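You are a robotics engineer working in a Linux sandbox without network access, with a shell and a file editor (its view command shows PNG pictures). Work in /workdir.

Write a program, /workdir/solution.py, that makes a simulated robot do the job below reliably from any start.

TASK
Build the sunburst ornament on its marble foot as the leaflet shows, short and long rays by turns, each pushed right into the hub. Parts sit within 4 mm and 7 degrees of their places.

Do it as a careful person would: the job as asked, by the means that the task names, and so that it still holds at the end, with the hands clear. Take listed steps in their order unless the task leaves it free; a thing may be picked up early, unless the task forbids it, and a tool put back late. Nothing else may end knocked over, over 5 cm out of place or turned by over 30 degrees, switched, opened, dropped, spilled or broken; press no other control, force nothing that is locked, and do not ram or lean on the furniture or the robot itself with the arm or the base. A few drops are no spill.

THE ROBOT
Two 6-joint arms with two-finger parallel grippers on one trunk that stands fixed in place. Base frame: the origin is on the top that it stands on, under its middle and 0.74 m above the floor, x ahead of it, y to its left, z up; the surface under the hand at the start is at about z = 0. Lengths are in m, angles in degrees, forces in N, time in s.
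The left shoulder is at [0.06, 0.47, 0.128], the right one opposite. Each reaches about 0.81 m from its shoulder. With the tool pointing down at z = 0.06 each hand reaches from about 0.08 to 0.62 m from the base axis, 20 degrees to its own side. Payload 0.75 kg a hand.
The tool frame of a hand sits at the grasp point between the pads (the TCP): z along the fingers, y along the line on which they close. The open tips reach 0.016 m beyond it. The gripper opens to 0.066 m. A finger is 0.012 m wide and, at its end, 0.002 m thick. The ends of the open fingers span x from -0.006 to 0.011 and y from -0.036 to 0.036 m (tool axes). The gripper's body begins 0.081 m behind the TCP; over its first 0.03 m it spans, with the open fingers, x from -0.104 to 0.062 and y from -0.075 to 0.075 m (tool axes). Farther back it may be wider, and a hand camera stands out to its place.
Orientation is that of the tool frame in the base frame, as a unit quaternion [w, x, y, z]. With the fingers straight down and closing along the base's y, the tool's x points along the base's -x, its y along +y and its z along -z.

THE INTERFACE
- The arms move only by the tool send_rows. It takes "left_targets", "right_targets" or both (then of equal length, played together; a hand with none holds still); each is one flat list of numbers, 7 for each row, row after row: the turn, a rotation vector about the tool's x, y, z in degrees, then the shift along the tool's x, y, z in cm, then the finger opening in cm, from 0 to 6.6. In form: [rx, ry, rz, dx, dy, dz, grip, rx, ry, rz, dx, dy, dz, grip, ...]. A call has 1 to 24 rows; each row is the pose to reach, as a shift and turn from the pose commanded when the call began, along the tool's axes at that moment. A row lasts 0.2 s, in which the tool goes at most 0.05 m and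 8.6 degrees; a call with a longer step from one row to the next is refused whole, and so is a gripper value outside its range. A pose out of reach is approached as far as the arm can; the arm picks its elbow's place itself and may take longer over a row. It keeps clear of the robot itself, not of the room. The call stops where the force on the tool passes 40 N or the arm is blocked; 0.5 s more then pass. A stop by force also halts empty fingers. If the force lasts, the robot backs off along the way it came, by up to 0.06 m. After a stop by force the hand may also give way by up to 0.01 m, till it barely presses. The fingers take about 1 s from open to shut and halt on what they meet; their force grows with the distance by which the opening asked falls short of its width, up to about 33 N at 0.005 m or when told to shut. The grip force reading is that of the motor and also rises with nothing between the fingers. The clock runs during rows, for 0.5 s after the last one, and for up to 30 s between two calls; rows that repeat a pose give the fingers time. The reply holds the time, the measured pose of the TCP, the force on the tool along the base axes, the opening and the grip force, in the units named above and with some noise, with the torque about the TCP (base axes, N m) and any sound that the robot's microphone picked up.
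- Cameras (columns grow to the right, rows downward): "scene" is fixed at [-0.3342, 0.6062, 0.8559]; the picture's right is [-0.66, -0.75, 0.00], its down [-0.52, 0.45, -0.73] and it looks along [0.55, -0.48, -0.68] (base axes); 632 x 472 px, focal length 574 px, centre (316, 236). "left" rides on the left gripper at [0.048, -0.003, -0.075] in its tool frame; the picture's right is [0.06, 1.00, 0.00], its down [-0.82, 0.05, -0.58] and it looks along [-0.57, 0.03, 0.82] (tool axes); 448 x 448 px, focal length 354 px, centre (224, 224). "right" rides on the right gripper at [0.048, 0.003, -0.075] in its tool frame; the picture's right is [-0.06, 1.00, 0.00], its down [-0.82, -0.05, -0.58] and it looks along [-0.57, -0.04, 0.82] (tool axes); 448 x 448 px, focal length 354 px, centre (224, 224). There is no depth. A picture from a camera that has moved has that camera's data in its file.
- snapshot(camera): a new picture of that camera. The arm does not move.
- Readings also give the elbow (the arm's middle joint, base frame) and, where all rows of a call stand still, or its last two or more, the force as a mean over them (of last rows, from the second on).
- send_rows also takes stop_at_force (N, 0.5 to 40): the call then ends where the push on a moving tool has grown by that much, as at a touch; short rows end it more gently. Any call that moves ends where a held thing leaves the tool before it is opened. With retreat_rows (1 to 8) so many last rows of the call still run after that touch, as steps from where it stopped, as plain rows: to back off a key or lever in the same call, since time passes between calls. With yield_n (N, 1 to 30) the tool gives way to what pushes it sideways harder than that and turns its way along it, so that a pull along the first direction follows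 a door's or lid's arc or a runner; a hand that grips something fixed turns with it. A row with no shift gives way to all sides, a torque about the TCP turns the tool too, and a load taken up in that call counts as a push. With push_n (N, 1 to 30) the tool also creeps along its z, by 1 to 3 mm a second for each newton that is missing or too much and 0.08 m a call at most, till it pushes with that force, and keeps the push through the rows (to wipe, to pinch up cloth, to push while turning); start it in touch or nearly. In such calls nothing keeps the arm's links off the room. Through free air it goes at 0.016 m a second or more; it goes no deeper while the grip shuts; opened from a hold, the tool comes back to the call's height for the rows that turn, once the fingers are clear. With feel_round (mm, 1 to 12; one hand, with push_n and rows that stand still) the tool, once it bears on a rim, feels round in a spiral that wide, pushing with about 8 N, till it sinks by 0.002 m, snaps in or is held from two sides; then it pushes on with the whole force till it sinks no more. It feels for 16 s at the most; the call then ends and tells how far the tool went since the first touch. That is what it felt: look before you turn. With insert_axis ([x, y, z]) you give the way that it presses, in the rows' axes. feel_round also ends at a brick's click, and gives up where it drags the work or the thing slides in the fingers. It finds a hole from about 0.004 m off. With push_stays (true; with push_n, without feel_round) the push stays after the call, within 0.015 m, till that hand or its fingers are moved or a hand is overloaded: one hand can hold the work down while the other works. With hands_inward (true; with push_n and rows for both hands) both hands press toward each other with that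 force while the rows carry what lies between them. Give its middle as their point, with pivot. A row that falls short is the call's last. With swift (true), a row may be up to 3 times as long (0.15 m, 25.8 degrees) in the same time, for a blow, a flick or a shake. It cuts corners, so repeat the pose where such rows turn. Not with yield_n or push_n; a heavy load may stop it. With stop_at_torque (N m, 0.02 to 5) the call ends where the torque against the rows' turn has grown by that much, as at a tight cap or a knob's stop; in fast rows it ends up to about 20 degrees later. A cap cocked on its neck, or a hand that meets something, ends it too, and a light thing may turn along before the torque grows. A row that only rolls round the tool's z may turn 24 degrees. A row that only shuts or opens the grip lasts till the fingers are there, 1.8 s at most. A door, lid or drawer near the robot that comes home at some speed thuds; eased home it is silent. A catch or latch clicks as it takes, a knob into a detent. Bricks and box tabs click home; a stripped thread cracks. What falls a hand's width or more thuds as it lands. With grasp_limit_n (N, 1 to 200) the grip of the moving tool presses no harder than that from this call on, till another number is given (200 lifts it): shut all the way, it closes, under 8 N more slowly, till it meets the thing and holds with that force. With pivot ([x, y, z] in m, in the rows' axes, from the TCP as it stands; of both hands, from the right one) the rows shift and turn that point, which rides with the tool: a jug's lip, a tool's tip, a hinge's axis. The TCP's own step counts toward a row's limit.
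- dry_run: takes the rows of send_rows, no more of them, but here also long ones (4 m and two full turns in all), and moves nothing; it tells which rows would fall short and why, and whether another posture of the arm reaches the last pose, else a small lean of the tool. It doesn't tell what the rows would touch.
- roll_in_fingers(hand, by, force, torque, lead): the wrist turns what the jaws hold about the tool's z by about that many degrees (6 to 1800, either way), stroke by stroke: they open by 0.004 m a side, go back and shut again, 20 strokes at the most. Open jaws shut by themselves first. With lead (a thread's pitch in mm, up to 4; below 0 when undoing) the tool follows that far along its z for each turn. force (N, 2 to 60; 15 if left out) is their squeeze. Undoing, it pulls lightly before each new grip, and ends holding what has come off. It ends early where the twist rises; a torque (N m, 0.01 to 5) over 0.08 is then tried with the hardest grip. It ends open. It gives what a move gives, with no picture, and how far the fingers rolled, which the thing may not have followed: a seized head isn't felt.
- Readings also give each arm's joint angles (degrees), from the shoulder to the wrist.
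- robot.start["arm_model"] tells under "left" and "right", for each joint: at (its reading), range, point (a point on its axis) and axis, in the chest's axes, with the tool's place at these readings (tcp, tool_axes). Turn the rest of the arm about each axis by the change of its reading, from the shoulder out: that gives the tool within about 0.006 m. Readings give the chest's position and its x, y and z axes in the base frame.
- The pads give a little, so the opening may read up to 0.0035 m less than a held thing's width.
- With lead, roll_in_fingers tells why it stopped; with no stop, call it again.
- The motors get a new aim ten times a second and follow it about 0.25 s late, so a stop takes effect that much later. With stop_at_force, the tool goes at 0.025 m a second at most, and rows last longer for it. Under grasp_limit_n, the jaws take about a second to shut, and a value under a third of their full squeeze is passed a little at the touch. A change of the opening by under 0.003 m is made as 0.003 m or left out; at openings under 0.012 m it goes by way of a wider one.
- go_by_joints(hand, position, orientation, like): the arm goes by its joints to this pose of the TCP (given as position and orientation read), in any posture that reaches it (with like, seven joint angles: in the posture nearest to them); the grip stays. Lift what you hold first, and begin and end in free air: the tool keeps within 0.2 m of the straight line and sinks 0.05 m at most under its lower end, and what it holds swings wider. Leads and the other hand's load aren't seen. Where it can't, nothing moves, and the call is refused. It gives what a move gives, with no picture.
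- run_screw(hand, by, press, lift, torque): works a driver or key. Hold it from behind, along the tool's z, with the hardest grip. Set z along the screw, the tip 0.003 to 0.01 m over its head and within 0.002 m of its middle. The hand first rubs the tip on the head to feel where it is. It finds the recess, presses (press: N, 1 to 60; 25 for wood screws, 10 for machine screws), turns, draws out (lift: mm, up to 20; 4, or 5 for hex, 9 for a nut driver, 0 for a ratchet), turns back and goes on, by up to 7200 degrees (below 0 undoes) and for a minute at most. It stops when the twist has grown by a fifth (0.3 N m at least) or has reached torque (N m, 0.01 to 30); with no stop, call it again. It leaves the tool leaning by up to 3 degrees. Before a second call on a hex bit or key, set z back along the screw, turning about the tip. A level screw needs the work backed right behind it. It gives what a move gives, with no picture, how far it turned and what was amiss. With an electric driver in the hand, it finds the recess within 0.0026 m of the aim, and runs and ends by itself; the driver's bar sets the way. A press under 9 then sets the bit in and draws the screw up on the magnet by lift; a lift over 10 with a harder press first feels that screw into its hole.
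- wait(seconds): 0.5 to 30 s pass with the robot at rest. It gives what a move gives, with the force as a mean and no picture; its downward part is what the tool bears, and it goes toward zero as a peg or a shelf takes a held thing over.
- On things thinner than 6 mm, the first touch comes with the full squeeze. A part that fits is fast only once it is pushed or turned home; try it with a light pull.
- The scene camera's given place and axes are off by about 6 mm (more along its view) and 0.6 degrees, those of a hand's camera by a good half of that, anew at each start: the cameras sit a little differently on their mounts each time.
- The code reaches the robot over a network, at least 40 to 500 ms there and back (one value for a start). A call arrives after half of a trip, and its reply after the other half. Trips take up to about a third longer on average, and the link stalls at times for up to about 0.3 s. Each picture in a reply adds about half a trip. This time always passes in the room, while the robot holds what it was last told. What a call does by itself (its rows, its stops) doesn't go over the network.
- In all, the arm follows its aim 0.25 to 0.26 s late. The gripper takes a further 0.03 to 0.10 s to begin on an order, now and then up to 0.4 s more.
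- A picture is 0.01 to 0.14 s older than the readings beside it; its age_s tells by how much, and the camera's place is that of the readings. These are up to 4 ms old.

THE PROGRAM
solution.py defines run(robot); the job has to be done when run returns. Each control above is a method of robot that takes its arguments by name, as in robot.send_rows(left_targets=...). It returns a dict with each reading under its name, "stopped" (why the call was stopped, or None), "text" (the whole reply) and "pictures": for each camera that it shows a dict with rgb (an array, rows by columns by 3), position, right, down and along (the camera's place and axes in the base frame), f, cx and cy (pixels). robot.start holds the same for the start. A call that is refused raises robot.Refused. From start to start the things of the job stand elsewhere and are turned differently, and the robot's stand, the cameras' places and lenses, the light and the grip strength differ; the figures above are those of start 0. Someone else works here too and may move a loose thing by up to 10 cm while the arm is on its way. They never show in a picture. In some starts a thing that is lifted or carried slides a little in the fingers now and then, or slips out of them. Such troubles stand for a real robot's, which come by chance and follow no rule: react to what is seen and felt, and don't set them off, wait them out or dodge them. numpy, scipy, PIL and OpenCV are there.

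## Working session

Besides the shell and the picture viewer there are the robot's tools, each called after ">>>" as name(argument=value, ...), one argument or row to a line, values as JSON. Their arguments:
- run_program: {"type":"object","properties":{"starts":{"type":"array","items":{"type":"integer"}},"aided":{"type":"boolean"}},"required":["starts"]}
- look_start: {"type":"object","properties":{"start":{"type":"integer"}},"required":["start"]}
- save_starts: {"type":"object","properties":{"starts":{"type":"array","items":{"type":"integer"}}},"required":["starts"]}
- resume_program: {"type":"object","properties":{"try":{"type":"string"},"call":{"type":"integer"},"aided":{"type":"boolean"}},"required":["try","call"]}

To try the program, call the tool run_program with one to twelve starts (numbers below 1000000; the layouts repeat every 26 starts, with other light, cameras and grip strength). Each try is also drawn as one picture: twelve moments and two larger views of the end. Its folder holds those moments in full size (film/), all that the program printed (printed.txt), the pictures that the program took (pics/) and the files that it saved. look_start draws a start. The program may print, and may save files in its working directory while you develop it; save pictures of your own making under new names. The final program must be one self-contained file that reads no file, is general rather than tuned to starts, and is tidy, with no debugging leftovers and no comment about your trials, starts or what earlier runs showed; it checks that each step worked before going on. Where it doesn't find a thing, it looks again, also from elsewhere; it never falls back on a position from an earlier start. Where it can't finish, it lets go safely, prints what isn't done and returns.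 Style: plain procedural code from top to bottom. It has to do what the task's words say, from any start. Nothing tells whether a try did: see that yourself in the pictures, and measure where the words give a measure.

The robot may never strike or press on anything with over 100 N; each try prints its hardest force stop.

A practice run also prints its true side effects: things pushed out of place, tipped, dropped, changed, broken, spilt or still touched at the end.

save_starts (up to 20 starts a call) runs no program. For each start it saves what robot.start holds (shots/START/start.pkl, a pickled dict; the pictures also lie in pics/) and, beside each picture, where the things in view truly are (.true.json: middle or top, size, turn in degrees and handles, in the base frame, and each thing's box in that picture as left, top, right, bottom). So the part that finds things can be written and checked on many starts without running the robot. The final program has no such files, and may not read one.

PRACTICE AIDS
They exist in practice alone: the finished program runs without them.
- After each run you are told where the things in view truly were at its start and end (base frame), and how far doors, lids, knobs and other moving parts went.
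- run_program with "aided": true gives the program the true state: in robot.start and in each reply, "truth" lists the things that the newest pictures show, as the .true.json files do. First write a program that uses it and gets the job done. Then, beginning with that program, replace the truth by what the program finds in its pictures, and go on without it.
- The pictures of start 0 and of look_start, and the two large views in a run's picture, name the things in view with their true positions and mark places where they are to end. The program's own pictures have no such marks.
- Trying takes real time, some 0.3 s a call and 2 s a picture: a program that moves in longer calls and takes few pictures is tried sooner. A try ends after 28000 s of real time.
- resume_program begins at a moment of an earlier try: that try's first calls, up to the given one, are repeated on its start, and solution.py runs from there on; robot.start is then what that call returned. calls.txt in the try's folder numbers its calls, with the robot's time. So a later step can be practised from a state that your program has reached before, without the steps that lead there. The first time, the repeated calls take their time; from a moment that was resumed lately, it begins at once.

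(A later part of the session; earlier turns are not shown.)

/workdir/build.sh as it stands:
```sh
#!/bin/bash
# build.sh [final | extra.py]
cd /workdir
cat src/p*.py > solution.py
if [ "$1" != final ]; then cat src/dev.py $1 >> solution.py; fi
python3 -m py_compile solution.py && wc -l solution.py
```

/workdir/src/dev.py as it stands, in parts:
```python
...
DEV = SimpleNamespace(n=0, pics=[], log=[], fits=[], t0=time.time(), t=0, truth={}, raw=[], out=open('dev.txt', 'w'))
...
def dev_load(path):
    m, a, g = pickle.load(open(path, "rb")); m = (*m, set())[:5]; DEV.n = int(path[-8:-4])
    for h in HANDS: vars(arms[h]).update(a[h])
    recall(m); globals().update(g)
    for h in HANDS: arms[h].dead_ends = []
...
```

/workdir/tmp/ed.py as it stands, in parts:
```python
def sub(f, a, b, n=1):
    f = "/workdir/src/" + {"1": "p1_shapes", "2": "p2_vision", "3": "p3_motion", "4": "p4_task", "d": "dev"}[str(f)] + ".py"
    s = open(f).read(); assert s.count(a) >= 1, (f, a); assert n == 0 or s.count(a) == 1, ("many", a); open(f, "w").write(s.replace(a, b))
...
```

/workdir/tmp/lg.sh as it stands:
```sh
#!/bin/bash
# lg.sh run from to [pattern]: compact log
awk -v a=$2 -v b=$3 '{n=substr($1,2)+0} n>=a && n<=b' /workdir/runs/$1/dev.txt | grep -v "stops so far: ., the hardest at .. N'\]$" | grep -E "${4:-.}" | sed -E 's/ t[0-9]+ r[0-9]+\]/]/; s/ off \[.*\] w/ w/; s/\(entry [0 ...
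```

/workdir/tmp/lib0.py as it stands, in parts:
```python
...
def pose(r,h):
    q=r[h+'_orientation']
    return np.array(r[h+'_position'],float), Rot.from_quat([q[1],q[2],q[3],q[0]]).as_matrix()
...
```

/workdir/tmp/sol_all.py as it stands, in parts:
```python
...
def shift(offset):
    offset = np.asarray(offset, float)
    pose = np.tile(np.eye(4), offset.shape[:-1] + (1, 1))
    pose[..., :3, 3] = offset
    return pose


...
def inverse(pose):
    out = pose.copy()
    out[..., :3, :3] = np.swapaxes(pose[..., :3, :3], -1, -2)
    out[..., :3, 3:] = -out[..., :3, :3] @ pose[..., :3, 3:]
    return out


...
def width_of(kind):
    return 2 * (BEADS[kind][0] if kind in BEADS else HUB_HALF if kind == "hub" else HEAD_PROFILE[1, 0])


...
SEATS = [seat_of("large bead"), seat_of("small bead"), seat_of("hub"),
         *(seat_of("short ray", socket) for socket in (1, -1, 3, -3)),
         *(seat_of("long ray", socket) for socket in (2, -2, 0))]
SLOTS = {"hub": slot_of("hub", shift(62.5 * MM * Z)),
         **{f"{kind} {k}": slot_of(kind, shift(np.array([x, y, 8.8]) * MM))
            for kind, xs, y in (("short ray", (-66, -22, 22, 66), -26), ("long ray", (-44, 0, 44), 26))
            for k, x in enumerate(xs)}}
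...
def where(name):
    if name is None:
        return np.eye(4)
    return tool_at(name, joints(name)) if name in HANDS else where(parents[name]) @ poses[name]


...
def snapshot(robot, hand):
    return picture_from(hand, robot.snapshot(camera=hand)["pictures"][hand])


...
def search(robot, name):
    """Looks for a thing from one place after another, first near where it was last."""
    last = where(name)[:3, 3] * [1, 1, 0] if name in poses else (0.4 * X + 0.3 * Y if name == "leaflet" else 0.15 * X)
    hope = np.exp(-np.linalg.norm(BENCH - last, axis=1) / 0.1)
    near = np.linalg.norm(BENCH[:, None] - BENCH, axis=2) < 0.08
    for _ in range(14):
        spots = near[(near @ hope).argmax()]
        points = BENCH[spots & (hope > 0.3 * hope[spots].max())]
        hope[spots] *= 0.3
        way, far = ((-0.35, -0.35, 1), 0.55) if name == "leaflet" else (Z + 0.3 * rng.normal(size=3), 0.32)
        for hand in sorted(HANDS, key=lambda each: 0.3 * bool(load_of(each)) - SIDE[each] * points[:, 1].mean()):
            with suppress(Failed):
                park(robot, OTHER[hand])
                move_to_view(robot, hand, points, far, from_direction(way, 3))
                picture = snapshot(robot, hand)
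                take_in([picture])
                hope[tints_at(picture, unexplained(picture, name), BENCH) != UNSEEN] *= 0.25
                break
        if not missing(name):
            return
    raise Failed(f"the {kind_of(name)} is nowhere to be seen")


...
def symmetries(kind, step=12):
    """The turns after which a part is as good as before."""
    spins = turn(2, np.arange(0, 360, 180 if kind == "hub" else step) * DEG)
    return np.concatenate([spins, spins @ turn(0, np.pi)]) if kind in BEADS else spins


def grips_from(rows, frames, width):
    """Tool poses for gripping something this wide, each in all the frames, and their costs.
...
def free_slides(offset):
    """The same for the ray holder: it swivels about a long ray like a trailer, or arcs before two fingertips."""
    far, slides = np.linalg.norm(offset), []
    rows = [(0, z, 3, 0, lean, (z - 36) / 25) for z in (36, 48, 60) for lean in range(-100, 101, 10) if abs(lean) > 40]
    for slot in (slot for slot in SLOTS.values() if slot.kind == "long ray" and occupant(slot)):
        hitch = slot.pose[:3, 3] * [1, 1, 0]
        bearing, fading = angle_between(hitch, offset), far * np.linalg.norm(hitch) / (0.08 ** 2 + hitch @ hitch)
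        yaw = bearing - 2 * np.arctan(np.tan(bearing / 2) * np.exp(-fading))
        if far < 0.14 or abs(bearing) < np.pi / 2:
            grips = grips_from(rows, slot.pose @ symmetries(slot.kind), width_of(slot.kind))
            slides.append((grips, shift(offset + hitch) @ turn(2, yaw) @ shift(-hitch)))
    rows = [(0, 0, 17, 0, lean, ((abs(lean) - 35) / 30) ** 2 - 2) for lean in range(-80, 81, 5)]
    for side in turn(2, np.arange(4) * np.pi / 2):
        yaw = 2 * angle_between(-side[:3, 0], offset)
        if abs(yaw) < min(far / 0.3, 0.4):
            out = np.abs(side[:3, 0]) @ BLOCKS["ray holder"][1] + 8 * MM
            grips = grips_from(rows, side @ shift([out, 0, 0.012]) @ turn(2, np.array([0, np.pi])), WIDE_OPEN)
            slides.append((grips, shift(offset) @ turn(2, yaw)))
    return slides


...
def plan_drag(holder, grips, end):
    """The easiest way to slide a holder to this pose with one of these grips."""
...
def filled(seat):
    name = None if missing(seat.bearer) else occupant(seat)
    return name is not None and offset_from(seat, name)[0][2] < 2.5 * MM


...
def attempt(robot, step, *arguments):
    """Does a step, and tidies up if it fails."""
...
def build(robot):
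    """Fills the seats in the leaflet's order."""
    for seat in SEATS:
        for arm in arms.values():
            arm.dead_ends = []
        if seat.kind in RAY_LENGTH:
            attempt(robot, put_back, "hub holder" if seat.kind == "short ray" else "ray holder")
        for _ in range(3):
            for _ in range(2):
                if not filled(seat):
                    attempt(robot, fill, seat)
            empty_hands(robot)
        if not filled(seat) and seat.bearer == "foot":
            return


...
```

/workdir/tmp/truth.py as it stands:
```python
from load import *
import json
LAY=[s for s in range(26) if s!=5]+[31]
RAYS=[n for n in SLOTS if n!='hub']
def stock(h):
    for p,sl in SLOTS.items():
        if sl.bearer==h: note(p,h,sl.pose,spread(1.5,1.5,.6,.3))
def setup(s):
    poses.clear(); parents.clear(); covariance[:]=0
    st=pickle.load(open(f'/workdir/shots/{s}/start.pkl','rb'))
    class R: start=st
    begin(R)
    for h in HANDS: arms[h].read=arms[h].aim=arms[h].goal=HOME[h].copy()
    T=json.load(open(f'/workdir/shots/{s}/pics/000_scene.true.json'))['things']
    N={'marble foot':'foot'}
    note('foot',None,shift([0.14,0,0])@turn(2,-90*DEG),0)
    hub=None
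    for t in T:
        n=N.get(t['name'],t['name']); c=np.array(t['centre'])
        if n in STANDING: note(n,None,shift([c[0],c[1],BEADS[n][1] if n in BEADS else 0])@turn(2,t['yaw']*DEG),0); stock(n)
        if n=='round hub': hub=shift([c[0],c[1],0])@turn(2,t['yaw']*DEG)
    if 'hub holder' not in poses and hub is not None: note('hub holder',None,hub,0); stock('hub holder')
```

```bash
cd /workdir && cat src/p3_motion.py
```

```text
# ---------------------------------------------------------------- planning

JOINT_WEIGHTS = np.array([1.2, 1.2, 1.0, 0.6, 0.7, 0.45])
LINK_BALLS = [(k, balls_along(start, end, radius)) for k, start, end, radius in LINKS]
LINK_BALLS[0] = (1, LINK_BALLS[0][1][4:])
FAR = 0.04
MAY_STAND = {"leaflet": solid(corners([0.29, -0.1, 0], [0.7, 0.8, 0.28])),  # kept clear till these are found
             **{name: solid(corners([-0.1, -0.4, 0], [0.5, 0.4, 0.14])) for name in ("foot", *BLOCKS)}}


def load_of(hand):
    return next(iter(borne_by(hand)), None)


def obstacles(hand, leave_out=(), other_arm=True):
    """The bodies that this arm has to keep off."""
    held = [hand] if other_arm else HANDS
    names = [name for name in found_things() if name not in leave_out and parents[name] not in held
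             and not (name in lost and kind_of(name) in PARTS)]
    unknown = [body for name, body in MAY_STAND.items() if name not in poses]
    return FIXTURES + unknown + thing_bodies(names) + (arm_bodies(OTHER[hand]) if other_arm else [])


def gaps(centres, radii, bodies):
    """For each set of balls, its least distance from the bodies, FAR at most."""
    points, sizes = np.ascontiguousarray(centres.reshape(-1, 3).T), np.tile(radii, len(centres))
    least, squares = np.full(len(sizes), FAR), (points ** 2).sum(0)
    for planes, centre, extent in bodies:
        near = np.flatnonzero(squares - 2 * centre @ points < (extent + FAR + radii.max()) ** 2 - centre @ centre)
        least[near] = np.minimum(least[near], (planes[:, :3] @ points[:, near] + planes[:, 3:]).max(0) - sizes[near])
    return least.reshape(len(centres), len(radii)).min(1)


def clearance(hand, q, bodies, opening, load=None):
    """How far the arm, at each of these postures, keeps from the bodies and from itself."""
    frames = link_poses(poses[hand + " base"], q)
    balls = hand_balls(opening)
    if load:
        part = BALLS[kind_of(load)]
        balls = np.vstack([balls, np.column_stack([carry(poses[load], part[:, :3]), part[:, 3]])])
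    parts = [(6, balls)] + LINK_BALLS
    centres = np.concatenate([carry(frames[k], rows[:, :3]) for k, rows in parts], 1)
    least = gaps(centres, np.concatenate([rows[:, 3] for _, rows in parts]), bodies)
    outer = balls[(balls[:, 2] > -0.135) & (balls[:, 3] > 0.01)]
    for k, start, end, radius in LINKS[:2]:
        centres = carry(inverse(frames[k]) @ frames[6], outer[:, :3])
        least = np.minimum(least, 4 * gaps(centres, outer[:, 3], [rod(start, 0.85 * np.array(end), radius - 0.003)]))
    return least


def slack(hand, q):
    """How far the nearest joint is from its end."""
    read = q - arms[hand].error
    return np.minimum(read - JOINT_LOW[hand], JOINT_HIGH[hand] - read).min(-1)


def postures(hand, tools):
    return joint_angles(poses[hand + " base"], tools)


def slide(tools, way, distances):
    """Each tool pose shifted along its way by each of the distances."""
    return shift(np.asarray(way)[..., None, :] * np.asarray(distances)[:, None]) @ tools[..., None, :, :]


def gap_costs(gap):
    return np.where(gap > 0.8 * MM, 6 * np.exp(-np.abs(gap) / 0.005) + 8 * np.exp(-np.abs(gap) / 0.0013), np.inf)


def stroke_costs(hand, strokes, bodies, opening, costs=0.0, within=np.inf):
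    """Adds to the costs of rows of postures as they near obstacles, joint ends, or a straight wrist or elbow.

    Rows that are unfit, or can't come within so much of the cheapest, cost infinitely much.
    """
    room = slack(hand, strokes).min(1)
    smooth = np.abs(np.diff(strokes, axis=1)).max((1, 2), initial=0) < 0.8
    costs = costs + np.exp((np.radians([52, 17]) - strokes[..., [2, 4]].min(1)) / (7 * DEG)).sum(1)
    costs += sum(3.0 * (travel(strokes, posture) < 0.25).any(1) for posture in arms[hand].dead_ends)
    costs = np.where((room > 0) & smooth, costs + 4 * np.exp(-np.abs(room) / 0.04), np.inf)
    order, totals = np.argsort(costs)[:np.isfinite(costs).sum()], np.full(len(strokes), np.inf)
    for first in range(0, len(order), 200):
        batch = order[first:first + 200]
        if costs[batch[0]] > totals.min() + within:
            break
        batch = batch[clearance(hand, strokes[batch, 2], bodies, opening) > 0]
        gap = clearance(hand, strokes[batch].reshape(-1, 6), bodies, opening)
        totals[batch] = costs[batch] + gap_costs(gap.reshape(len(batch), strokes.shape[1]).min(1))
    return totals


def travel(first, second):
    return np.linalg.norm((first - second) * JOINT_WEIGHTS, axis=-1)


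def route(hand, goal):
    """Postures that lead from the present one to the goal through free air, or None."""
    bodies, opening, load = obstacles(hand), arms[hand].opening, load_of(hand)
    ends = np.array([joints(hand), goal])
    end_gaps = clearance(hand, ends, bodies, opening, load)

    def free(q):
        from_ends = travel(q[:, None], ends)
        needed = np.minimum((end_gaps - 0.002 - 0.25 * np.abs(end_gaps) + 0.03 * from_ends).min(1), 0.02)
        return clearance(hand, q, bodies, opening, load) > needed

    def passable(first, second):
        return free(np.linspace(first, second, 3 + int(travel(first, second) / 0.03))).all()

    if passable(*ends):
        return ends[1:]
    tools = tool_at(hand, ends)
    ways = [np.broadcast_to(Z, (2, 3)), -tools[:, :3, 2], unit(Z + X - tools[:, :3, 2])]
    nodes = np.vstack([postures(hand, slide(tools, way, [0.04, 0.08, 0.14])).reshape(-1, 6) for way in ways])
    nodes = np.vstack([nodes[slack(hand, nodes) > 0], HOME[hand]])
    mixes = rng.random((250, 1))
    drawn = mixes * rng.choice(nodes, 250) + (1 - mixes) * rng.choice(nodes, 250)
    drawn += rng.normal(size=(250, 6)) * rng.uniform(0.03, 0.3, (250, 1)) / JOINT_WEIGHTS
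    nodes = np.vstack([nodes, drawn[slack(hand, drawn) > 0]])
    nodes = np.vstack([ends, nodes[free(nodes)][:90]])
    lengths = travel(nodes[:, None], nodes) + 0.15
    for _ in range(200):
        reached, before = dijkstra(lengths, indices=0, return_predecessors=True)
        if np.isinf(reached[1]):
            return None
        path = [1]
        while path[0]:
            path.insert(0, before[path[0]])
        blocked = [(a, b) for a, b in zip(path, path[1:]) if not passable(nodes[a], nodes[b])]
        if not blocked:
            return nodes[path[1:]]
        for a, b in blocked:
            lengths[a, b] = lengths[b, a] = 0
    return None


def way_up(hand):
    """Postures that lift the hand above everything on the bench, leaning it as the reach demands."""
    tool = where(hand)
    rise = max(0.33 - tool[2, 3], 0.01) * (Z - 0.1 * X)
    axis = unit(np.cross(tool[:3, 3] - SHOULDER[hand][:3, 3], Z))
    shares = np.linspace(0.25, 1, 4)[:, None]
    leans = np.arange(0, 60, 5)[:, None, None] * DEG * shares * axis
    tools = from_twist(np.concatenate([leans, 0 * leans], -1).reshape(-1, 6)).reshape(-1, 4, 4, 4) @ tool
    tools[..., :3, 3] = tool[:3, 3] + shares * rise
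    paths = postures(hand, tools)
    return paths[np.argmax(np.isfinite(paths).all((1, 2)) & (slack(hand, paths[:, -1]) > 0))]


def looking_from(hand, eyes, target, up):
    """Tool poses whose camera is at the eyes, sees the target and has `up` toward the picture's top."""
    cameras = aimed(eyes, target - eyes, np.cross(target - eyes, up)) @ turn(0, -8 * DEG)
    return cameras @ inverse(poses[hand + " camera"])


HOME = {hand: joint_angles(SHOULDER[hand], shift([0.27, 0.42 * SIDE[hand], 0.34]) @ turn(1, np.pi)) for hand in HANDS}


# ---------------------------------------------------------------- moving
# An arm's goal is the posture that it should read; its aim is what it is told, so that it gets there
# against friction and weight.

TRAIL = np.array([[-0.14, -3.85, -0.88, -0.2, -0.2, -0.17],  # of falling angles; the shoulder's per metre of reach
                  [0.14, -0.3, 0, 0.2, 0.2, 0.17]]) * DEG  # of rising angles


def hear(reply):
    """Takes the readings from a reply; the tool's pose refines the coarser joint angles."""
    for hand, arm in arms.items():
        q = np.radians(reply[hand + "_joint angles"])[[0, 1, 3, 4, 5, 6]]
        q[[0, 3, 5]] *= -SIDE[hand]
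        pose = shift(reply[hand + "_position"])
        pose[:3, :3] = Rotation.from_quat(np.roll(reply[hand + "_orientation"], -1)).as_matrix()
        trust = 0.0006 / np.array([0.0008] * 3 + [0.00012] * 3)
        rows = trust[:, None] * joint_twists(SHOULDER[hand], q)
        misfit = trust * to_twist(inverse(link_poses(SHOULDER[hand], q)[6]) @ pose)
        arm.read = q + np.linalg.solve(rows.T @ rows + np.eye(6), rows.T @ misfit)
        arm.opening = max(reply[hand + "_gripper_width"], 0)
        arm.angles = reply[hand + "_joint angles"]


def begin(robot):
    hear(robot.start)
    for hand, arm in arms.items():
        arm.aim = arm.goal = arm.read
        arm.grip, arm.rising, arm.trim = WIDE_OPEN, np.ones(6, int), np.zeros((2, 6))
        forget_errors(hand)
    doubt_arms()


def reset_aim(robot, hand):
    """Aims the arm at its present pose: rows count from its aim, which is unknown at first and after a stop."""
    arm = arms[hand]
    arm.aim = arm.goal = arm.read
    tool = link_poses(SHOULDER[hand], arm.read)[6]
    orientation = np.roll(Rotation.from_matrix(tool[:3, :3]).as_quat(), 1)
    with suppress(robot.Refused):
        hear(robot.go_by_joints(hand=hand, position=tool[:3, 3].tolist(), orientation=orientation.tolist(),
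                                like=list(arm.angles)))


def trailing(hand, q):
    """How far the joints stay behind their aim on their present ways."""
    arm, frames = arms[hand], link_poses(SHOULDER[hand], q)
    reach = np.linalg.norm(((frames[4] + frames[6]) / 2 - SHOULDER[hand])[:2, 3])
    return (TRAIL * [1, reach, 1, 1, 1, 1] + arm.trim)[arm.rising, range(6)]


def small_steps(hand, start, path, pace):
    """Fills in postures along a path, so that no row is longer than the pace allows.

    A stretched arm goes more slowly, for its friction then reads as a large force.
    """
    steps = []
    for first, second in zip([start, *path], path):
        between = np.linspace(first, second, 21)
        tools = link_poses(SHOULDER[hand], between)[6]
        twists = to_twist(inverse(tools[:-1]) @ tools[1:])
        sizes = np.maximum(np.linalg.norm(twists[:, :3], axis=1) / (7 * DEG), np.linalg.norm(twists[:, 3:], axis=1) / 0.04)
        sizes /= np.minimum(pace, np.maximum((between[1:, 2] / DEG - 28) / 50, 0.25))
        rows = np.append(0, np.cumsum(sizes + 1e-9))
        shares = np.interp(np.linspace(0, rows[-1], 2 + int(rows[-1]))[1:], rows, np.linspace(0, 1, 21))
        steps += list(first + np.outer(shares, second - first))
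    return np.array(steps)


def as_rows(hand, aims):
    tools = link_poses(SHOULDER[hand], np.vstack([arms[hand].aim, aims]))[6]
    twists = to_twist(inverse(tools[0]) @ tools[1:]) * np.repeat([1 / DEG, 100], 3)
    for before, twist in zip(twists, twists[1:]):
        if np.linalg.norm(twist[:3] - before[:3]) > 180:
            twist[:3] -= 360 * unit(twist[:3])
    return {hand + "_targets": np.column_stack([twists, np.full(len(aims), 100 * arms[hand].grip)]).ravel().tolist()}


def allowed(robot, hand, path):
    """Asks the robot whether it can follow these postures."""
    steps = small_steps(hand, arms[hand].goal, path - arms[hand].error, 1)
    steps = steps[np.unique(np.linspace(0, len(steps) - 1, 24).round().astype(int))]
    try:
        return "fall short" not in robot.dry_run(**as_rows(hand, steps))["text"]
    except robot.Refused:
        return False


def send(robot, hand, aims):
    arm = arms[hand]
    try:
        reply = robot.send_rows(**as_rows(hand, aims))
    except robot.Refused as refusal:
        reset_aim(robot, hand)
        raise Failed(f"the {hand} arm's move was refused: {refusal}") from refusal
    hear(reply)
    arm.aim = aims[-1]
    if reply["stopped"] or "out of reach" in reply["text"]:
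        arm.dead_ends += [joints(hand)] * (not reply["stopped"])
        reset_aim(robot, hand)
        raise Failed(f"the {hand} arm stopped: {reply['stopped'] or 'out of reach'}")


def follow(robot, hand, path, pace=1.0):
    """Sends the arm through these postures and lets it settle."""
    if not np.isfinite(path).all():
        raise Failed(f"the {hand} arm doesn't reach that far")
    arm, aims = arms[hand], []
    for goal in small_steps(hand, arm.goal, path - arm.error, pace):
        arm.rising = np.where(np.abs(goal - arm.goal) > 0.02 * DEG, goal > arm.goal, arm.rising)
        arm.goal = goal
        aims.append(goal + trailing(hand, goal))
    aims = small_steps(hand, arm.aim, aims + aims[-1:], 1.15)
    for part in np.array_split(aims, 1 + (len(aims) - 1) // 24):
        send(robot, hand, part)


def move_straight(robot, hand, offset, pace=0.4):
    """Shifts the tool from its goal along a straight line, as far as the joints allow."""
    tool, length = tool_at(hand, arms[hand].goal + arms[hand].error), np.linalg.norm(offset)
    path = postures(hand, slide(tool, unit(offset), np.linspace(0, length, 2 + int(length / 0.008))[1:]))
    within = np.logical_and.accumulate(slack(hand, path) > -0.3 * DEG)
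    if within.any():
        follow(robot, hand, path[within], pace)


def set_grip(robot, hand, opening):
    arms[hand].grip = min(opening, WIDE_OPEN)
    send(robot, hand, np.tile(arms[hand].aim, (3, 1)))


def take_route(robot, hand, path):
    follow(robot, hand, np.repeat(path, 2, axis=0)[:-1])


def at_home(hand):
    return travel(joints(hand), HOME[hand]) < 0.1


def park(robot, hand):
    if not at_home(hand):
        path = route(hand, HOME[hand])
        if path is None:
            raise Failed(f"the {hand} arm finds no way back")
        take_route(robot, hand, path)


def go(robot, hand, strokes, costs, opening=None):
    """Moves to the start of the cheapest stroke that can be reached, and tells which that is.

    Empty fingers take the given opening: before the move if it is narrower, else after it.
    """
    other, tried = OTHER[hand], []
    if opening and opening < arms[hand].grip:
        set_grip(robot, hand, opening)
    for k in np.argsort(costs)[:np.isfinite(costs).sum()]:
        if any(travel(strokes[k, 0], earlier) < 0.25 for earlier in tried):
            continue
        tried.append(strokes[k, 0])
        crowded = len(tried) > 2 or clearance(hand, strokes[k], arm_bodies(other), WIDE_OPEN).min() < 0.015
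        if crowded and not load_of(other):
            park(robot, other)
        path = route(hand, strokes[k, 0])
        if path is not None and allowed(robot, hand, np.vstack([path, strokes[k]])):
            take_route(robot, hand, path)
            if opening and opening > arms[hand].grip:
                set_grip(robot, hand, opening)
            return k
        if len(tried) == 8:
            break
    arms[hand].dead_ends += tried
    raise Failed(f"the {hand} arm finds no way there")


def snapshot(robot, hand):
    return picture_from(hand, robot.snapshot(camera=hand)["pictures"][hand])


def move_to_view(robot, hand, points, far, liking, leave_out=(), keep_off=()):
    """Brings a camera to where it sees the points from about this far, if it can before the bare bench.

    liking gives a cost for each direction from the points to the camera.
    """
    middle, count = points.mean(0), 3000
    ways = unit(rng.normal(size=(count, 3)))
    ways[:, 2] = np.abs(ways[:, 2])
    distances = far * rng.uniform(0.85, 1.4, count)
    eyes = middle + distances[:, None] * ways
    q = postures(hand, looking_from(hand, eyes, middle, rng.normal(size=(count, 3))))
    costs = liking(ways) + 3 * np.abs(distances / far - 1) + 0.4 * travel(q, joints(hand))
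    costs[~(slack(hand, q) > 2 * DEG)] = np.inf
    costs[np.argsort(costs)[150:]] = np.inf
    opening = None if load_of(hand) else WIDE_OPEN
    chosen = np.flatnonzero(np.isfinite(costs))
    gap = clearance(hand, q[chosen], obstacles(hand) + list(keep_off), opening or arms[hand].opening, load_of(hand))
    costs[chosen] += np.where(gap > 0.015, np.exp(-np.abs(gap) / 0.015), np.inf)
    bodies = in_the_way(hand, leave_out)
    for k in np.flatnonzero(np.isfinite(costs)):
        costs[k] += 6 * hidden(eyes[k], points, bodies, 3 * MM).mean()
        costs[k] += hidden(eyes[k], points + 0.5 * unit(points - eyes[k]), bodies, 5 * MM).mean()
    go(robot, hand, q[:, None], costs, opening)


def creep_up(robot, hand, tool, way, point, within):
    """Comes to a tool pose along a way, till a point (tool axes) is on that line.

    On the last stretch every joint turns as it will when the tool goes on, so that its friction is
    taken up. What is still missing then trims the aims, and the stretch is repeated.
    """
    arm = arms[hand]
    goal, before = postures(hand, slide(tool, way, [0, -0.008]))
    if not slack(hand, goal) > -0.3 * DEG:
        raise Failed(f"the {hand} arm doesn't reach that far")
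    before = goal - np.sign(goal - before) * np.maximum(np.abs(goal - before), 0.35 * DEG)
    for _ in range(4):
        follow(robot, hand, np.linspace(before, goal, 4)[[0, 0, 1, 2, 3]], 0.3)
        arm.trim[arm.rising, range(6)] += 0.55 * np.clip(goal - joints(hand), -0.5 * DEG, 0.5 * DEG)
        miss = (carry(tool, point[None]) - carry(where(hand), point[None]))[0]
        if np.linalg.norm(miss - way * (miss @ way)) < within and abs(miss @ way) < within + MM:
            break
```

```bash
cd /workdir && sed -n 174,188p runs/031_start71/calls.txt | cut -c1-260; grep -n "BLOCKS =" -A6 src/p1_shapes.py; grep -n "SLOTS" -A8 src/p1_shapes.py | head -50; cat tmp/x_drag.py; python3 - <<'E'
import pickle,numpy as np
np.set_printoptions(precision=2,suppress=True,linewidth=200)
L=pickle.load(open('runs/031_start71/log.pkl','rb'))
for r in L:
    if 174<=r[0]<=184: print(r[0],r[1],np.degrees(r[3]),r[4],r[5])
E
```

```text
174 359.7 s send_rows
175 361.6 s send_rows
176 361.8 s snapshot
177 364.1 s send_rows
178 369.1 s send_rows
179 373.8 s send_rows
180 376.4 s send_rows
181 378.2 s send_rows
182 378.7 s dry_run
183 383.0 s send_rows
184 385.5 s send_rows
185 385.7 s snapshot
186 388.2 s dry_run
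187 391.5 s send_rows
188 391.7 s snapshot
223:BLOCKS = {"hub holder": np.array([[-45, -40, 0], [45, 40, 22.1]]) * MM,
224-          "ray holder": np.array([[-90.2, -50.2, 0], [90.2, 50.2, 28.5]]) * MM}
225-BEADS = {"large bead": (19.2 * MM, 15.9 * MM), "small bead": (14 * MM, 10.6 * MM)}  # radius, half height
226-BORE = 5.4 * MM
227-HUB_RADIUS, HUB_HALF, HUB_FLAT, HUB_GLASS = 42 * MM, 9 * MM, 40 * MM, 31.4 * MM
228-HUB_PROFILE = np.array([[0, -9], [40, -9], [42, -7], [42, 7], [40, 9], [0, 9]]) * MM
229-SOCKET_PITCH, SOCKET_RADIUS, SOCKET_DEPTH = 24 * DEG, 3.35 * MM, 22 * MM
312:SLOTS = {"hub": slot_of("hub", shift(62.5 * MM * Z)),
313-         **{f"{kind} {k}": slot_of(kind, shift(np.array([x, y, 8.8]) * MM))
314-            for kind, xs, y in (("short ray", (-66, -22, 22, 66), -26), ("long ray", (-44, 0, 44), 26))
315-            for k, x in enumerate(xs)}}
316-
317-
318-def bead_profile(radius, half):
319-    return [(np.sqrt(radius ** 2 - z ** 2), z) for z in np.linspace(-half, half, 5)]
320-
def dev_main(robot):
    dev_load("/workdir/runs/027_start25/ck0195.pkl"); DEV.last = robot.start
    _f = follow
    def f(robot, hand, path, *a):
        _f(robot, hand, path, *a); say("   F", DEV.last[hand + "_contact_force"], "at", where(hand)[:3, 3] * 1000, "goal", tool_at(hand, arms[hand].goal + arms[hand].error)[:3, 3] * 1000)
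    globals()["follow"] = f
    h = "ray holder"
    for press in (10, 18, 26):
        p = plan_drag(h, shift([0.1, 0, 0]) @ where(h)); hand = p.hand; say("PRESS", press, dev_fmt(p.grips.tools[p.costs.argmin()]))
        approach(robot, hand, h, p.grips, 0 * Z); T = where(hand); a = where(h)
        follow(robot, hand, postures(hand, shift(-(HOVER + press * MM) * Z) @ T)[None], 0.2)
        for d in (0.008, 0.016, 0.024):
            follow(robot, hand, postures(hand, shift(d * X - (HOVER + press * MM) * Z) @ T)[None], 0.2)
        follow(robot, hand, postures(hand, backed_off(shift(0.02 * X) @ T, [0, 0, 0.02, 0.04])), 0.3)
        doubt_more(h, spread(0.02, 4, 12, 0.05)); look(robot, [hand], [h]); confirm(robot, h); say("moved", (where(h) - a)[:3, 3] * 1000)
174 right [  61.42   12.7   133.51   57.93   73.34 -145.79] [2.0, 2.5, 3.8] [-0.06, 0.07, 0.15]
175 right [  61.49   12.17  133.85   58.31   73.45 -145.37] [2.6, 2.2, 3.4] [-0.07, 0.16, 0.25]
179 right [  32.18   32.32   96.61   36.02   99.61 -146.46] [-11.8, -5.9, -0.1] [0.1, -0.16, -0.19]
181 right [  29.08   34.12   88.12   35.01  106.13 -144.49] [-11.8, -6.1, 0.8] [0.13, -0.18, -0.18]
183 right [ 48.42  12.77  91.79   2.25  99.18 -37.8 ] [5.7, 6.4, -1.9] [0.16, -0.01, -0.01]
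```

```bash
cd /workdir && cp solution.py tmp/solution_031.py && cat > solution.py <<'E'
import cv2
def run(robot):
    for c in ("scene", "right"):
        p = robot.snapshot(camera=c)["pictures"][c]
        cv2.imwrite(f"s_{c}.png", p["rgb"][..., ::-1])
    print({k: v for k, v in robot.start.items() if k.startswith("right_")})
E
```

```text
(no output)
```

>>> resume_program(
  try="031_start71",
  call=178,
)

```text
start 71: the program ran to its end; ended at 370 s after 2 calls; force stops 0; side effects: sunburst ray3 is still touched; picture: runs/032_start71/film.png
truly, at the start (base frame, m): large bead middle [0.022, 0.291, 0.016], turned 86.0 degrees; small bead middle [0.167, 0.308, 0.011], turned -123.0 degrees; round hub middle [0.14, 0.153, 0.064], turned -50.0 degrees; short ray middle [-0.016, -0.114, 0.049], turned -95.0 degrees; long ray middle [0.032, -0.142, 0.066], turned -95.0 degrees; short ray middle [-0.02, -0.157, 0.049], turned -95.0 degrees; long ray middle [0.028, -0.183, 0.066], turned -95.0 degrees; short ray middle [-0.023, -0.201, 0.049], turned -95.0 degrees; long ray middle [0.029, -0.228, 0.066], turned -95.0 degrees; short ray middle [-0.027, -0.245, 0.049], turned -95.0 degrees; leaflet middle [0.379, 0.211, 0.133], turned -80.0 degrees; marble foot middle [0.14, 0.0, 0.053], turned -90.0 degrees; hub holder middle [0.14, 0.153, 0.019], turned -50.0 degrees; ray holder middle [0.004, -0.182, 0.014], turned -95.0 degrees
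truly, at the end (base frame, m): large bead middle [0.14, -0.001, 0.048], turned 152.0 degrees; small bead middle [0.14, -0.001, 0.075], turned -49.0 degrees; round hub middle [0.14, 0.0, 0.126], turned -90.0 degrees; short ray middle [0.104, -0.122, 0.081], turned -90.0 degrees; long ray middle [0.158, -0.147, 0.064], turned -91.0 degrees; short ray middle [0.104, -0.165, 0.081], turned -90.0 degrees; long ray middle [0.16, -0.193, 0.066], turned -86.0 degrees; long ray middle [0.158, -0.235, 0.064], turned -86.0 degrees; short ray middle [0.14, -0.027, 0.179], turned -138.0 degrees; ray holder middle [0.104, -0.187, 0.039], turned -90.0 degrees; marble foot middle [0.14, 0.0, 0.053], turned -90.0 degrees; hub holder middle [0.139, 0.151, 0.019], turned -50.0 degrees; leaflet middle [0.379, 0.211, 0.133], turned -80.0 degrees
{'right_position': [0.1516, -0.191, 0.0597], 'right_orientation': [-0.04, 0.867, -0.085, -0.49], 'right_contact_force': [-10.2, -5.0, 2.6], 'right_wrist_torque': [0.0, -0.11, -0.11], 'right_gripper_width': 0.0048, 'right_finger_force': 23.7, 'right_joint angles': [43.7, 20.6, 0.0, 118.0, 43.9, 86.9, -146.8], 'right_elbow': [0.177, -0.359, 0.388]}
```

```bash
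cd /workdir && cp -r src src_031 && cat tmp/ed.py && cat tmp/feas.py && sed -n 430,680p src/p2_vision.py
```

```text
def sub(f, a, b, n=1):
    f = "/workdir/src/" + {"1": "p1_shapes", "2": "p2_vision", "3": "p3_motion", "4": "p4_task", "d": "dev"}[str(f)] + ".py"
    s = open(f).read(); assert s.count(a) >= 1, (f, a); assert n == 0 or s.count(a) == 1, ("many", a); open(f, "w").write(s.replace(a, b))
def cut(f, start, end, b):
    f = "/workdir/src/" + {"1": "p1_shapes", "2": "p2_vision", "3": "p3_motion", "4": "p4_task", "d": "dev"}[str(f)] + ".py"
    s = open(f).read(); i = s.index(start); j = s.index(end, i + 1) if end else len(s); open(f, "w").write(s[:i] + b + s[j:])
from truth import *
def seq(s,jit=None,upto=10):
    setup(s); origins.clear(); out=[]; t0=time.time(); tag=['']
    if jit: jit()
    def drag(robot,p):
        a=where(p.name); tag[0]+=f"<{p.name[0]} {((p.end-a)[:2,3]*1000).round()} {to_twist(inverse(a)@p.end)[2]/DEG:.0f} {p.hand[0]}{p.best:.1f} {p.grips.opening*1000:.0f}@{p.grips.tools[p.costs.argmin()][0,3]*1000:.0f}>"; displace(p.name,p.end)
    def pick(robot,hand,name,grips):
        plan=plan_grip(hand,name,grips,way_out(name)); b=parents[name]
        note(name,hand,inverse(turn(2,-grips.skew)@grips.tools[plan.costs.argmin()]),0)
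        if grips.skew: displace(b,poses[b]@turn(2,.8*grips.skew)); tag[0]+=f"<sk{grips.skew/DEG:.0f}>"
        tag[0]+=f"{hand[0]}{plan.best:.1f}"
    M.drag,M.pick=drag,pick
    def rake(robot,b): tag[0]+='<RAKE>'; poses[b]=shift(0.06*X)@poses[b]
    M.rake=rake; M.confirm=lambda *a:None
    for seat in SEATS[:upto]:
        tag[0]=''; t=time.time()
        names=[n for n in THINGS if kind_of(n)==seat.kind and parents[n]!=seat.bearer]
        try:
            if seat.kind in RAY_LENGTH: put_back(None,"hub holder" if seat.kind=="short ray" else "ray holder")
        except Failed as e: tag[0]+='<NOBACK>'
        try:
            name=fetch(None,names,seat); own=carrying_strokes(parents[name],name,seat)[2].min(); tag[0]+='P' if own>AWKWARD else f'/{own:.0f}' if own>4 else ''
        except Failed as e: name=names[0]; tag[0]+='FAIL'
        out.append(tag[0]+(f"({time.time()-t:.0f}s)" if time.time()-t>8 else ''))
        note(name,seat.bearer,seat.pose,0)
    print(s,*out,f"{time.time()-t0:.0f}s",flush=True)
if __name__=='__main__':
    for s in map(int,sys.argv[1:]): seq(s)

    def merit_of(shares):
        return sum(max(share - 0.25, 0.05) * now / first
                   for share, now, first in zip(shares, lengths(), at_first) if share is not None)

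    at_first = lengths()
    before, best = remembered(), [sight(picture, name) for picture in pictures]
    shown = [picture for picture, share in zip(pictures, best) if share is not None]
    most, after = merit_of(best), remembered()
    recall(before)
    for change, leeway, first, restarts, odds in mishaps(shown, name, 0 in best):
        if most + odds < 0.59 * len(shown):
            reframe(name, change)
            doubt_more(name, leeway)
            found = sight(first, name, restarts)
            shares = [found if picture is first else sight(picture, name) for picture in pictures] if found else []
            if found and merit_of(shares) - odds > most:
                most, best, after = merit_of(shares) - odds, shares, remembered()
            recall(before)
    recall(after)
    return best


def picture_from(hand, data):
    """Prepares a picture: edges are sought in the roots of its colours, things by their tint."""
    smooth = cv2.GaussianBlur(16 * np.sqrt(data["rgb"].astype(np.float32) + 10), (0, 0), 0.7)
    logs = np.log(cv2.GaussianBlur(data["rgb"].astype(np.float32), (0, 0), 1) + 8)
    warmth, light = logs[..., 0] - logs[..., 2], logs.mean(2)
    warmth -= np.percentile(warmth, 12)
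    light -= np.median(light[warmth < 0.05])
    tints = np.select([warmth < 0.17, (warmth > 0.55) & (light < -0.12), warmth > 0.55, light > -0.1],
                      [TABLE, BROWN, WOOD, PALE], DULL)
    grain = 1.5 + 2.5 * np.median(np.linalg.norm(np.diff(smooth, axis=0), axis=2))
    return SimpleNamespace(hand=hand, stance=stance(), smooth=smooth, tints=tints, grain=grain, focal=data["f"],
                           centre=np.array([data["cx"], data["cy"]]) - 0.5)


# ---------------------------------------------------------------- finding things anew

TABLE, PALE, WOOD, BROWN, DULL, UNSEEN = range(6)
LOOKS = {  # how well each tint suits a thing's surface, and the bench around it
    "foot": [-1, 1, -0.5, -0.5, 0, 0], "leaflet": [-3, 1, 0, 0, 0.3, 0],
    "large bead": [-1, -0.3, 0.5, 1, 0.3, 0], "small bead": [-1, 1, -0.5, -0.5, 0.4, 0],
    **{kind: [-1, -1, 1, 0.6, 0, 0] for kind in BLOCKS}, **{kind: [-1, 0.5, 1, 1, 0.3, 0] for kind in RAY_LENGTH},
}
AROUND = [1, -0.2, -0.5, -0.3, 0, 0]


def rests(kind):
    """The ways in which a thing can rest on a spot of the bench and look much the same."""
    if kind in BEADS:
        return shift([BEADS[kind][1] * Z])
    if kind in RAY_LENGTH:
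        slope = (HEAD_PROFILE[1, 0] - RAY_RADIUS) / (RAY_LENGTH[kind] + HEAD_PROFILE[1, 1])
        return shift([[-RAY_LENGTH[kind] / 2, 0, RAY_RADIUS]]) @ turn(1, np.pi / 2 - slope)
    return turn(2, np.radians({"hub holder": [0, 90], "leaflet": [0]}.get(kind, [0, 180])))


def marks(kind):
    """Points on a thing that rests on the bench and points just around it."""
    if kind in BEADS:
        radius = BEADS[kind][0]
        return ring(0.7 * radius, 0, 1)[:, :3], ring(1.3 * radius + 2 * MM, 0, 1)[:, :3]
    if kind in RAY_LENGTH:
        spine = np.outer(np.linspace(0.002, RAY_LENGTH[kind] - 0.002, 12), Z)
        head = np.outer(RAY_LENGTH[kind] - np.array([0.009, 0.015, 0.021]), Z)
        beside = [points + side * aside * Y for points, aside in ((spine[:7:2], 0.007), (head, 0.011)) for side in (-1, 1)]
        return np.vstack([spine, head - 0.005 * Y, head + 0.005 * Y]), np.vstack([*beside, -0.005 * Z, spine[-1] + 0.007 * Z])
    grid = np.array([(u, v) for u in np.linspace(-1, 1, 7) for v in np.linspace(-1, 1, 5)])
    border = grid[np.abs(grid).max(1) == 1]
    if kind == "leaflet":
        low, high = LEAFLET_FACE[0], LEAFLET_FACE[2]
        before = [(u * high[0], low[1] - 0.01, 0) for u in np.linspace(-1, 1, 13)]
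        beside = [(u * (high[0] + 0.012), low[1] + v, 1.77 * v) for u in (-1, 1) for v in (0, 0.02, 0.04)]
        return (low + high) / 2 + (high - low) * 0.47 * grid[:, [0, 1, 1]], np.array(before + beside)
    half = (FOOT_BOX if kind == "foot" else BLOCKS[kind])[1]
    return (np.column_stack([grid * (half[:2] - 4 * MM), np.full(len(grid), half[2])]),
            np.column_stack([border * (half[:2] + 14 * MM), np.full(len(border), half[2] / 2)]))


def unexplained(picture, name):
    """The picture's tints, but for what the robot and the other known things cover."""
    camera, size = where(picture.hand + " camera"), picture.tints.shape[::-1]
    grid = np.stack(np.meshgrid(*(np.arange(1.5, each, 4) for each in size)), -1)
    ways = np.dstack([(grid - picture.centre) / picture.focal, np.ones(grid.shape[:2])]) @ camera[:3, :3].T
    bench = camera[:3, 3] + ways * camera[2, 3] / np.maximum(-ways[..., 2:], 0.2)
    covered = hidden(camera[:3, 3], bench.reshape(-1, 3), hiding(picture.hand, [name]), 0).reshape(grid.shape[:2])
    tints = np.where(cv2.resize(covered.astype(np.uint8), size, interpolation=cv2.INTER_NEAREST), UNSEEN, picture.tints)
    tints[0, 0] = UNSEEN
    return tints


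def tints_at(picture, tints, points):
    spots = np.rint(pixels(picture, carry(inverse(where(picture.hand + " camera")), points))).astype(int)
    spots[~in_frame(picture, spots, 1)] = 0
    return tints[spots[..., 1], spots[..., 0]]


def likeness(picture, tints, kind, stands):
    """How much the picture looks like this thing at each of these poses, 1 at best."""
    total = []
    for points, merits in zip(marks(kind), (LOOKS[kind], AROUND)):
        met = tints_at(picture, tints, carry(stands, points))
        total.append(np.array(merits)[met].mean(-1) / np.maximum(0.1 + 0.9 * (met != UNSEEN).mean(-1), 0.5))
    return np.minimum(*total) * 0.6 + 0.2 * sum(total)


def likely_spot(picture, name):
    """The place and turn on the bench at which the picture looks most like this thing, and how much."""
    kind, tints = kind_of(name), unexplained(picture, name)
    step, rest = 0.005 if kind in BEADS else 0.004 if kind in RAY_LENGTH else 0.016, rests(kind)[0]
    xs, yaws = np.arange(-0.14, 0.55, step), np.arange(-170, 190 * (kind in PARTS), 360 if kind in BEADS else 12) * DEG
    if kind == "leaflet":
        xs, yaws = np.arange(0.24, 0.62, step), np.arange(-125, -45, 7) * DEG
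    places = np.stack(np.meshgrid(xs, np.arange(-0.6, 0.62, step), rest[2, 3]), -1).reshape(-1, 3)
    to_camera = inverse(where(picture.hand + " camera"))
    places = places[in_frame(picture, pixels(picture, carry(to_camera, places)), -60)]
    if kind in RAY_LENGTH:
        places = places[np.linalg.norm(carry(to_camera, places), axis=1) < 0.45]
    if name in poses and kind not in PARTS:
        places = places[np.linalg.norm(places - where(name)[:3, 3], axis=1) < 0.16]
    places = places[~np.isin(tints_at(picture, tints, places), [TABLE] + [UNSEEN] * (step < 0.01))]
    if len(places) == 0:
        return np.eye(4), 0
    tries = np.array([(x, y, yaw) for x, y, _ in places for yaw in yaws])
    for scale in (0.5, 0.25, 0.12, 0):
        spots = shift(tries * [1, 1, 0]) @ turn(2, tries[:, 2])
        scores = likeness(picture, tints, kind, spots @ rest)
        leaders = tries[np.argsort(-scores)[:10]]
        tries = (leaders + scale * rng.normal(size=(60, len(leaders), 3)) * [step, step, 0.2]).reshape(-1, 3)
    return spots[scores.argmax()], scores.max()


def rest_on_bench(name, height):
    """Learns that a thing stands upright at this height."""
    pose = where(name)
    rows = np.kron(np.eye(2), pose[:3, :3]) @ leverage(name)
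    misfit = [*np.cross(pose[:3, 2], Z)[:2], height - pose[2, 3]]
    learn(rows[[0, 1, 5]], np.array(misfit), np.diag([0.001, 0.001, 1e-4]) ** 2)


def try_stand(picture, name, stand):
    """Supposes that a thing rests like this on the bench, and tells how well it and its parts then fit."""
    camera, kind = picture.hand + " camera", kind_of(name)
    if kind in RAY_LENGTH:  # from afar, its shadow has clearer edges than a lying ray
        note(name, None, stand, 0)
        unsettle(name, 2)
        return likeness(picture, unexplained(picture, name), kind, stand) - 0.35
    for part, slot in SLOTS.items():
        if slot.bearer == name and name not in poses:
            note(part, name, slot.pose, spread(1.5, 1.5, 0.6, 0.3))
    note(name, camera, inverse(where(camera)) @ stand, spread(2, 5, 15 if name == "leaflet" else 7, 5))
    support = track([picture], name)[0] if name in fallen else sight(picture, name)
    if not support:
        return 0
    shown = showing(picture, kind, poses[name], where(camera), hiding(picture.hand, [name]))[1]
    hand_over(name, None)
    if name not in fallen or poses[name][2, 2] > 0.95:
        rest_on_bench(name, stand[2, 3])
    if name in BLOCKS and borne_by(name):  # only its parts tell which way round a holder stands
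        parts = [share for share in (sight(picture, part) for part in borne_by(name)) if share is not None]
        support = (support + np.mean(parts)) / 2 if any(parts) else 0
    return support * min(0.4 + shown, 1)


def try_berth(picture, name, seat):
    """Supposes that a part has slid into a seat or slot, and tells how well it then fits."""
    note(name, seat.bearer, seat.pose, 0)
    unsettle(name)
    return (track([picture], name)[0] or 0) - 0.05


def discover(picture, name):
    """Seeks a thing anywhere in this picture, and tells how well it fits."""
    kind, trials = kind_of(name), [(try_berth, seat) for seat in berths(name) if name in poses]
    spot, score = likely_spot(picture, name) if kind in LOOKS else (None, 0)
    if score > 0.5:
        stands = spot @ rests(kind)
        if name == "foot":
            stands = stands[[np.argmax(stands[:, :3, 0] @ (where(name)[:3, 0] if name in poses else -Y))]]
        trials += [(try_stand, stand) for stand in stands]
    before = remembered()
    best, after = 0, before
    for trial, place in trials:
        lost.discard(name)
        merit = trial(picture, name, place)
        if merit > max(best, 0.4 if kind in PARTS else 0.5):
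            best, after = merit, remembered()
        recall(before)
    recall(after)
    return best


def gone(picture, name):
    """Whether the picture shows the bare bench where a thing should stand."""
    tints = tints_at(picture, unexplained(picture, name), carry(where(name), marks(kind_of(name))[0]))
    return np.mean(tints == TABLE) > 0.5


def take_in(pictures, focus=()):
    """Learns from pictures of one moment where everything stands, and tells which things they showed."""
    seen = set()
    for name in THINGS:
        shares = []
        if not missing(name):
            shares = track(pictures, name) if name in focus else [sight(picture, name) for picture in pictures]
        if shares and not any(shares) and parents[name] is None and kind_of(name) in LOOKS:
            lost.update(name for picture, share in zip(pictures, shares) if share == 0 and gone(picture, name))
        sought = name in lost or name in STANDING and name not in poses
        if any(shares) or sought and any(discover(picture, name) for picture in pictures):
            seen.add(name)
    return seen


def refit(pictures):
    """Fits the pictures afresh, in this order, and tells for each hand how well its pictures then agree."""
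    doubt_arms()
    for name in found_things():
        doubt_afresh(name, spread(0.05, 3, 8, 0.1) if parents[name] is None else spread(1.5, 1.5, 0.6, 0.3))
    for picture in pictures:
        assume(picture.stance)
        take_in([picture])
    shares = {hand: [] for hand in HANDS}
    for picture in pictures:
        assume(picture.stance)
        fits = [fit(picture, name, spread(0.1, 0.1, 0.4, 0.4)) for name in ("foot", *BLOCKS) if not missing(name)]
        shares[picture.hand] += [one.support for one in fits if one]
    return {hand: np.mean(shares[hand] or 0) for hand in HANDS}


def calibrate(pictures):
    """Goes over the same pictures again. A first fit on a wrong edge spoils the rest, so other orders are tried."""
    now, best, most = stance(), None, -1
    for _ in range(8):
        agreement = refit(pictures)
        if sum(agreement.values()) > most:
            best, most = remembered(), sum(agreement.values())
        worse = min(HANDS, key=agreement.get)
        if agreement[worse] > 0.62:
            break
        forget_errors(worse)
        pictures = sorted(pictures, key=lambda picture: (picture.hand == worse, rng.random()))
    recall(best)
    assume(now)
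```

```bash
cd /workdir/tmp && cat > t36.py <<'E'
from truth import *
for s in (19,22,2):
    setup(s); h="ray holder"; slot=SLOTS["long ray 1"]
    off=(inverse(where(h))[:3,:3]@np.array([0.16,0,0]))
    for z in (28,30,32,34,36,40):
        line=[]
        for out in (3,6,9,11):
            rows=[(0,z,out,0,lean,0) for lean in range(-90,91,5) if abs(lean)>30]
            g=grips_from(rows,slot.pose@symmetries(slot.kind),width_of(slot.kind))
            p=plan_drag(h,g,where(h)@shift(off)); k=p.costs.argmin()
            line.append(f"o{out}:{p.best:.1f}@{rows[k//30][4]}")
        print(s,z,*line)
E
./../build.sh >/dev/null; python3 t36.py
```

```text
19 28 o3:inf@-90 o6:inf@-90 o9:inf@-90 o11:8.4@-65
19 30 o3:inf@-90 o6:8.8@-65 o9:5.4@-65 o11:4.1@-65
19 32 o3:6.5@-65 o6:4.2@-65 o9:3.0@-65 o11:2.4@-65
19 34 o3:3.4@-65 o6:2.5@-65 o9:1.8@-65 o11:1.5@-65
19 36 o3:2.1@-65 o6:1.6@-65 o9:1.2@-65 o11:1.0@-65
19 40 o3:0.9@-65 o6:0.8@-65 o9:0.7@-60 o11:0.7@-60
22 28 o3:inf@-90 o6:inf@-90 o9:inf@-90 o11:8.5@-65
22 30 o3:inf@-90 o6:8.9@-65 o9:5.4@-65 o11:4.1@-65
22 32 o3:6.6@-65 o6:4.3@-65 o9:3.0@-65 o11:2.4@-65
22 34 o3:3.5@-65 o6:2.5@-65 o9:1.9@-65 o11:1.6@-60
22 36 o3:2.1@-65 o6:1.6@-65 o9:1.2@-65 o11:1.0@-60
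22 40 o3:0.9@-65 o6:0.8@-60 o9:0.7@-60 o11:0.7@-60
2 28 o3:inf@-90 o6:inf@-90 o9:inf@-90 o11:8.4@-65
2 30 o3:inf@-90 o6:8.8@-65 o9:5.4@-65 o11:4.1@-65
2 32 o3:6.5@-65 o6:4.2@-65 o9:3.0@-65 o11:2.4@-65
2 34 o3:3.5@-65 o6:2.7@-65 o9:1.9@-65 o11:1.6@-60
2 36 o3:2.2@-65 o6:1.7@-60 o9:1.3@-60 o11:1.0@-60
2 40 o3:1.1@-65 o6:0.8@-60 o9:0.7@-60 o11:0.7@-55
```

```bash
cd /workdir/tmp && python3 - <<'E'
from ed import *
sub(4,'''    """The same for the ray holder: it swivels about a long ray like a trailer, or arcs before two fingertips."""
    far, slides = np.linalg.norm(offset), []
    rows = [(0, z, 3, 0, lean, (z - 36) / 25) for z in (36, 48, 60) for lean in range(-100, 101, 10) if abs(lean) > 40]
''','''    """The same for the ray holder: it swivels about a long ray like a trailer, or arcs before two fingertips.

    The ray is taken just above its hole, for a pull from higher than half the holder's width tips that over.
    """
    far, slides = np.linalg.norm(offset), []
    rows = [(0, 33, 9, 0, lean, -1) for lean in range(-80, 81, 5) if abs(lean) > 40]
''')
sub(3,'''    """Takes the readings from a reply; the tool's pose refines the coarser joint angles."""
''','''    """Takes the readings from a reply; the tool's pose refines the coarser joint angles."""
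    clock.now = reply["t"]
''')
sub(3,'''def hear(reply):''','''clock = SimpleNamespace(now=0.0, limit=np.inf)  # in the robot's seconds; the job is given up at the limit


def hear(reply):''')
sub(3,'''    hear(robot.start)
''','''    hear(robot.start)
    clock.limit = clock.now + 2400
''')
sub(3,'''def reset_aim(robot, hand):''','''def time_is_up():
    return clock.now > clock.limit


def reset_aim(robot, hand):''')
sub(4,'''    for _ in range(14):
        spots =''','''    for _ in range(2 if time_is_up() else 14):
        spots =''')
sub(4,'''                if not filled(seat):
                    attempt(robot, fill, seat)''','''                if not filled(seat) and not time_is_up():
                    attempt(robot, fill, seat)''')
E
cat > x_71.py <<'E'
def dev_main(robot):
    dev_load("/workdir/runs/031_start71/ck0167.pkl"); DEV.last = robot.start; hear(robot.start)
    for seat in SEATS[4:5]:
        attempt(robot, fill, seat)
    attempt(robot, put_back, "ray holder")
E
cd .. && ./build.sh tmp/x_71.py && W=230 tmp/lg.sh 031_start71 255 900 "TROUBLE|PICK|in hand|INSERT|PUTDOWN|grip (left|right) 0|FITTED|PASS" | head -70
```

```text
2417 solution.py
[255] TROUBLE Failed("the right arm doesn't reach that far") lost {'ray holder'}
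[312] PASS short ray 2 right
[326] grip left 0 -> 1.9 mm 23.0 N
[330] in hand pad [ 4.92 9.01 33.2 ] lean 80 roll 0 w 1.9
[330] INSERT short ray 2 left
[373] TROUBLE Failed('the hub is not where it was') lost {'ray holder', 'hub'}
[373] PUTDOWN short ray 2 left
[443] PICK short ray 2 left skew 0
[456] grip left 0 -> 11.5 mm 22.9 N
[460] TROUBLE Failed('the left arm stopped: stopped in row 5 (left hand): the held thing left the tool; the commanded pose is now the measured one') lost {'ray holder'}
[520] PICK short ray 2 left skew 0
[529] grip left 0 -> 11.6 mm 23.1 N
[531] in hand pad [-3.51 0.04 64.75] lean -71 roll 0 w 11.6
[531] INSERT short ray 2 left
[571] TROUBLE Failed("the left arm doesn't reach that far") lost {'ray holder', 'short ray 0'}
[571] PUTDOWN short ray 2 left
[641] PICK short ray 0 left skew 0
[649] grip left 0 -> 11.6 mm 23.1 N
[651] in hand pad [-2.98 0.1 64.54] lean 110 roll 0 w 11.6
[651] INSERT short ray 0 left
[703] TROUBLE Failed("the short ray can't be lined up") lost {'ray holder'}
[756] PASS short ray 0 left
[756] TROUBLE Failed('the left arm finds no way there') lost {'ray holder'}
[756] PASS short ray 0 left
[756] TROUBLE Failed('the left arm finds no way there') lost {'ray holder'}
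[756] INSERT short ray 0 left
[756] TROUBLE Failed('the left arm finds no way there') lost {'ray holder'}
[756] PUTDOWN short ray 0 left
[818] PICK short ray 0 left skew 0
[828] grip left 0 -> 11.6 mm 23.4 N
[830] in hand pad [-3.94 -0.01 61.43] lean 99 roll -1 w 11.6
[830] INSERT short ray 0 left
[859] TROUBLE Failed("the left arm doesn't reach that far") lost {'ray holder'}
```

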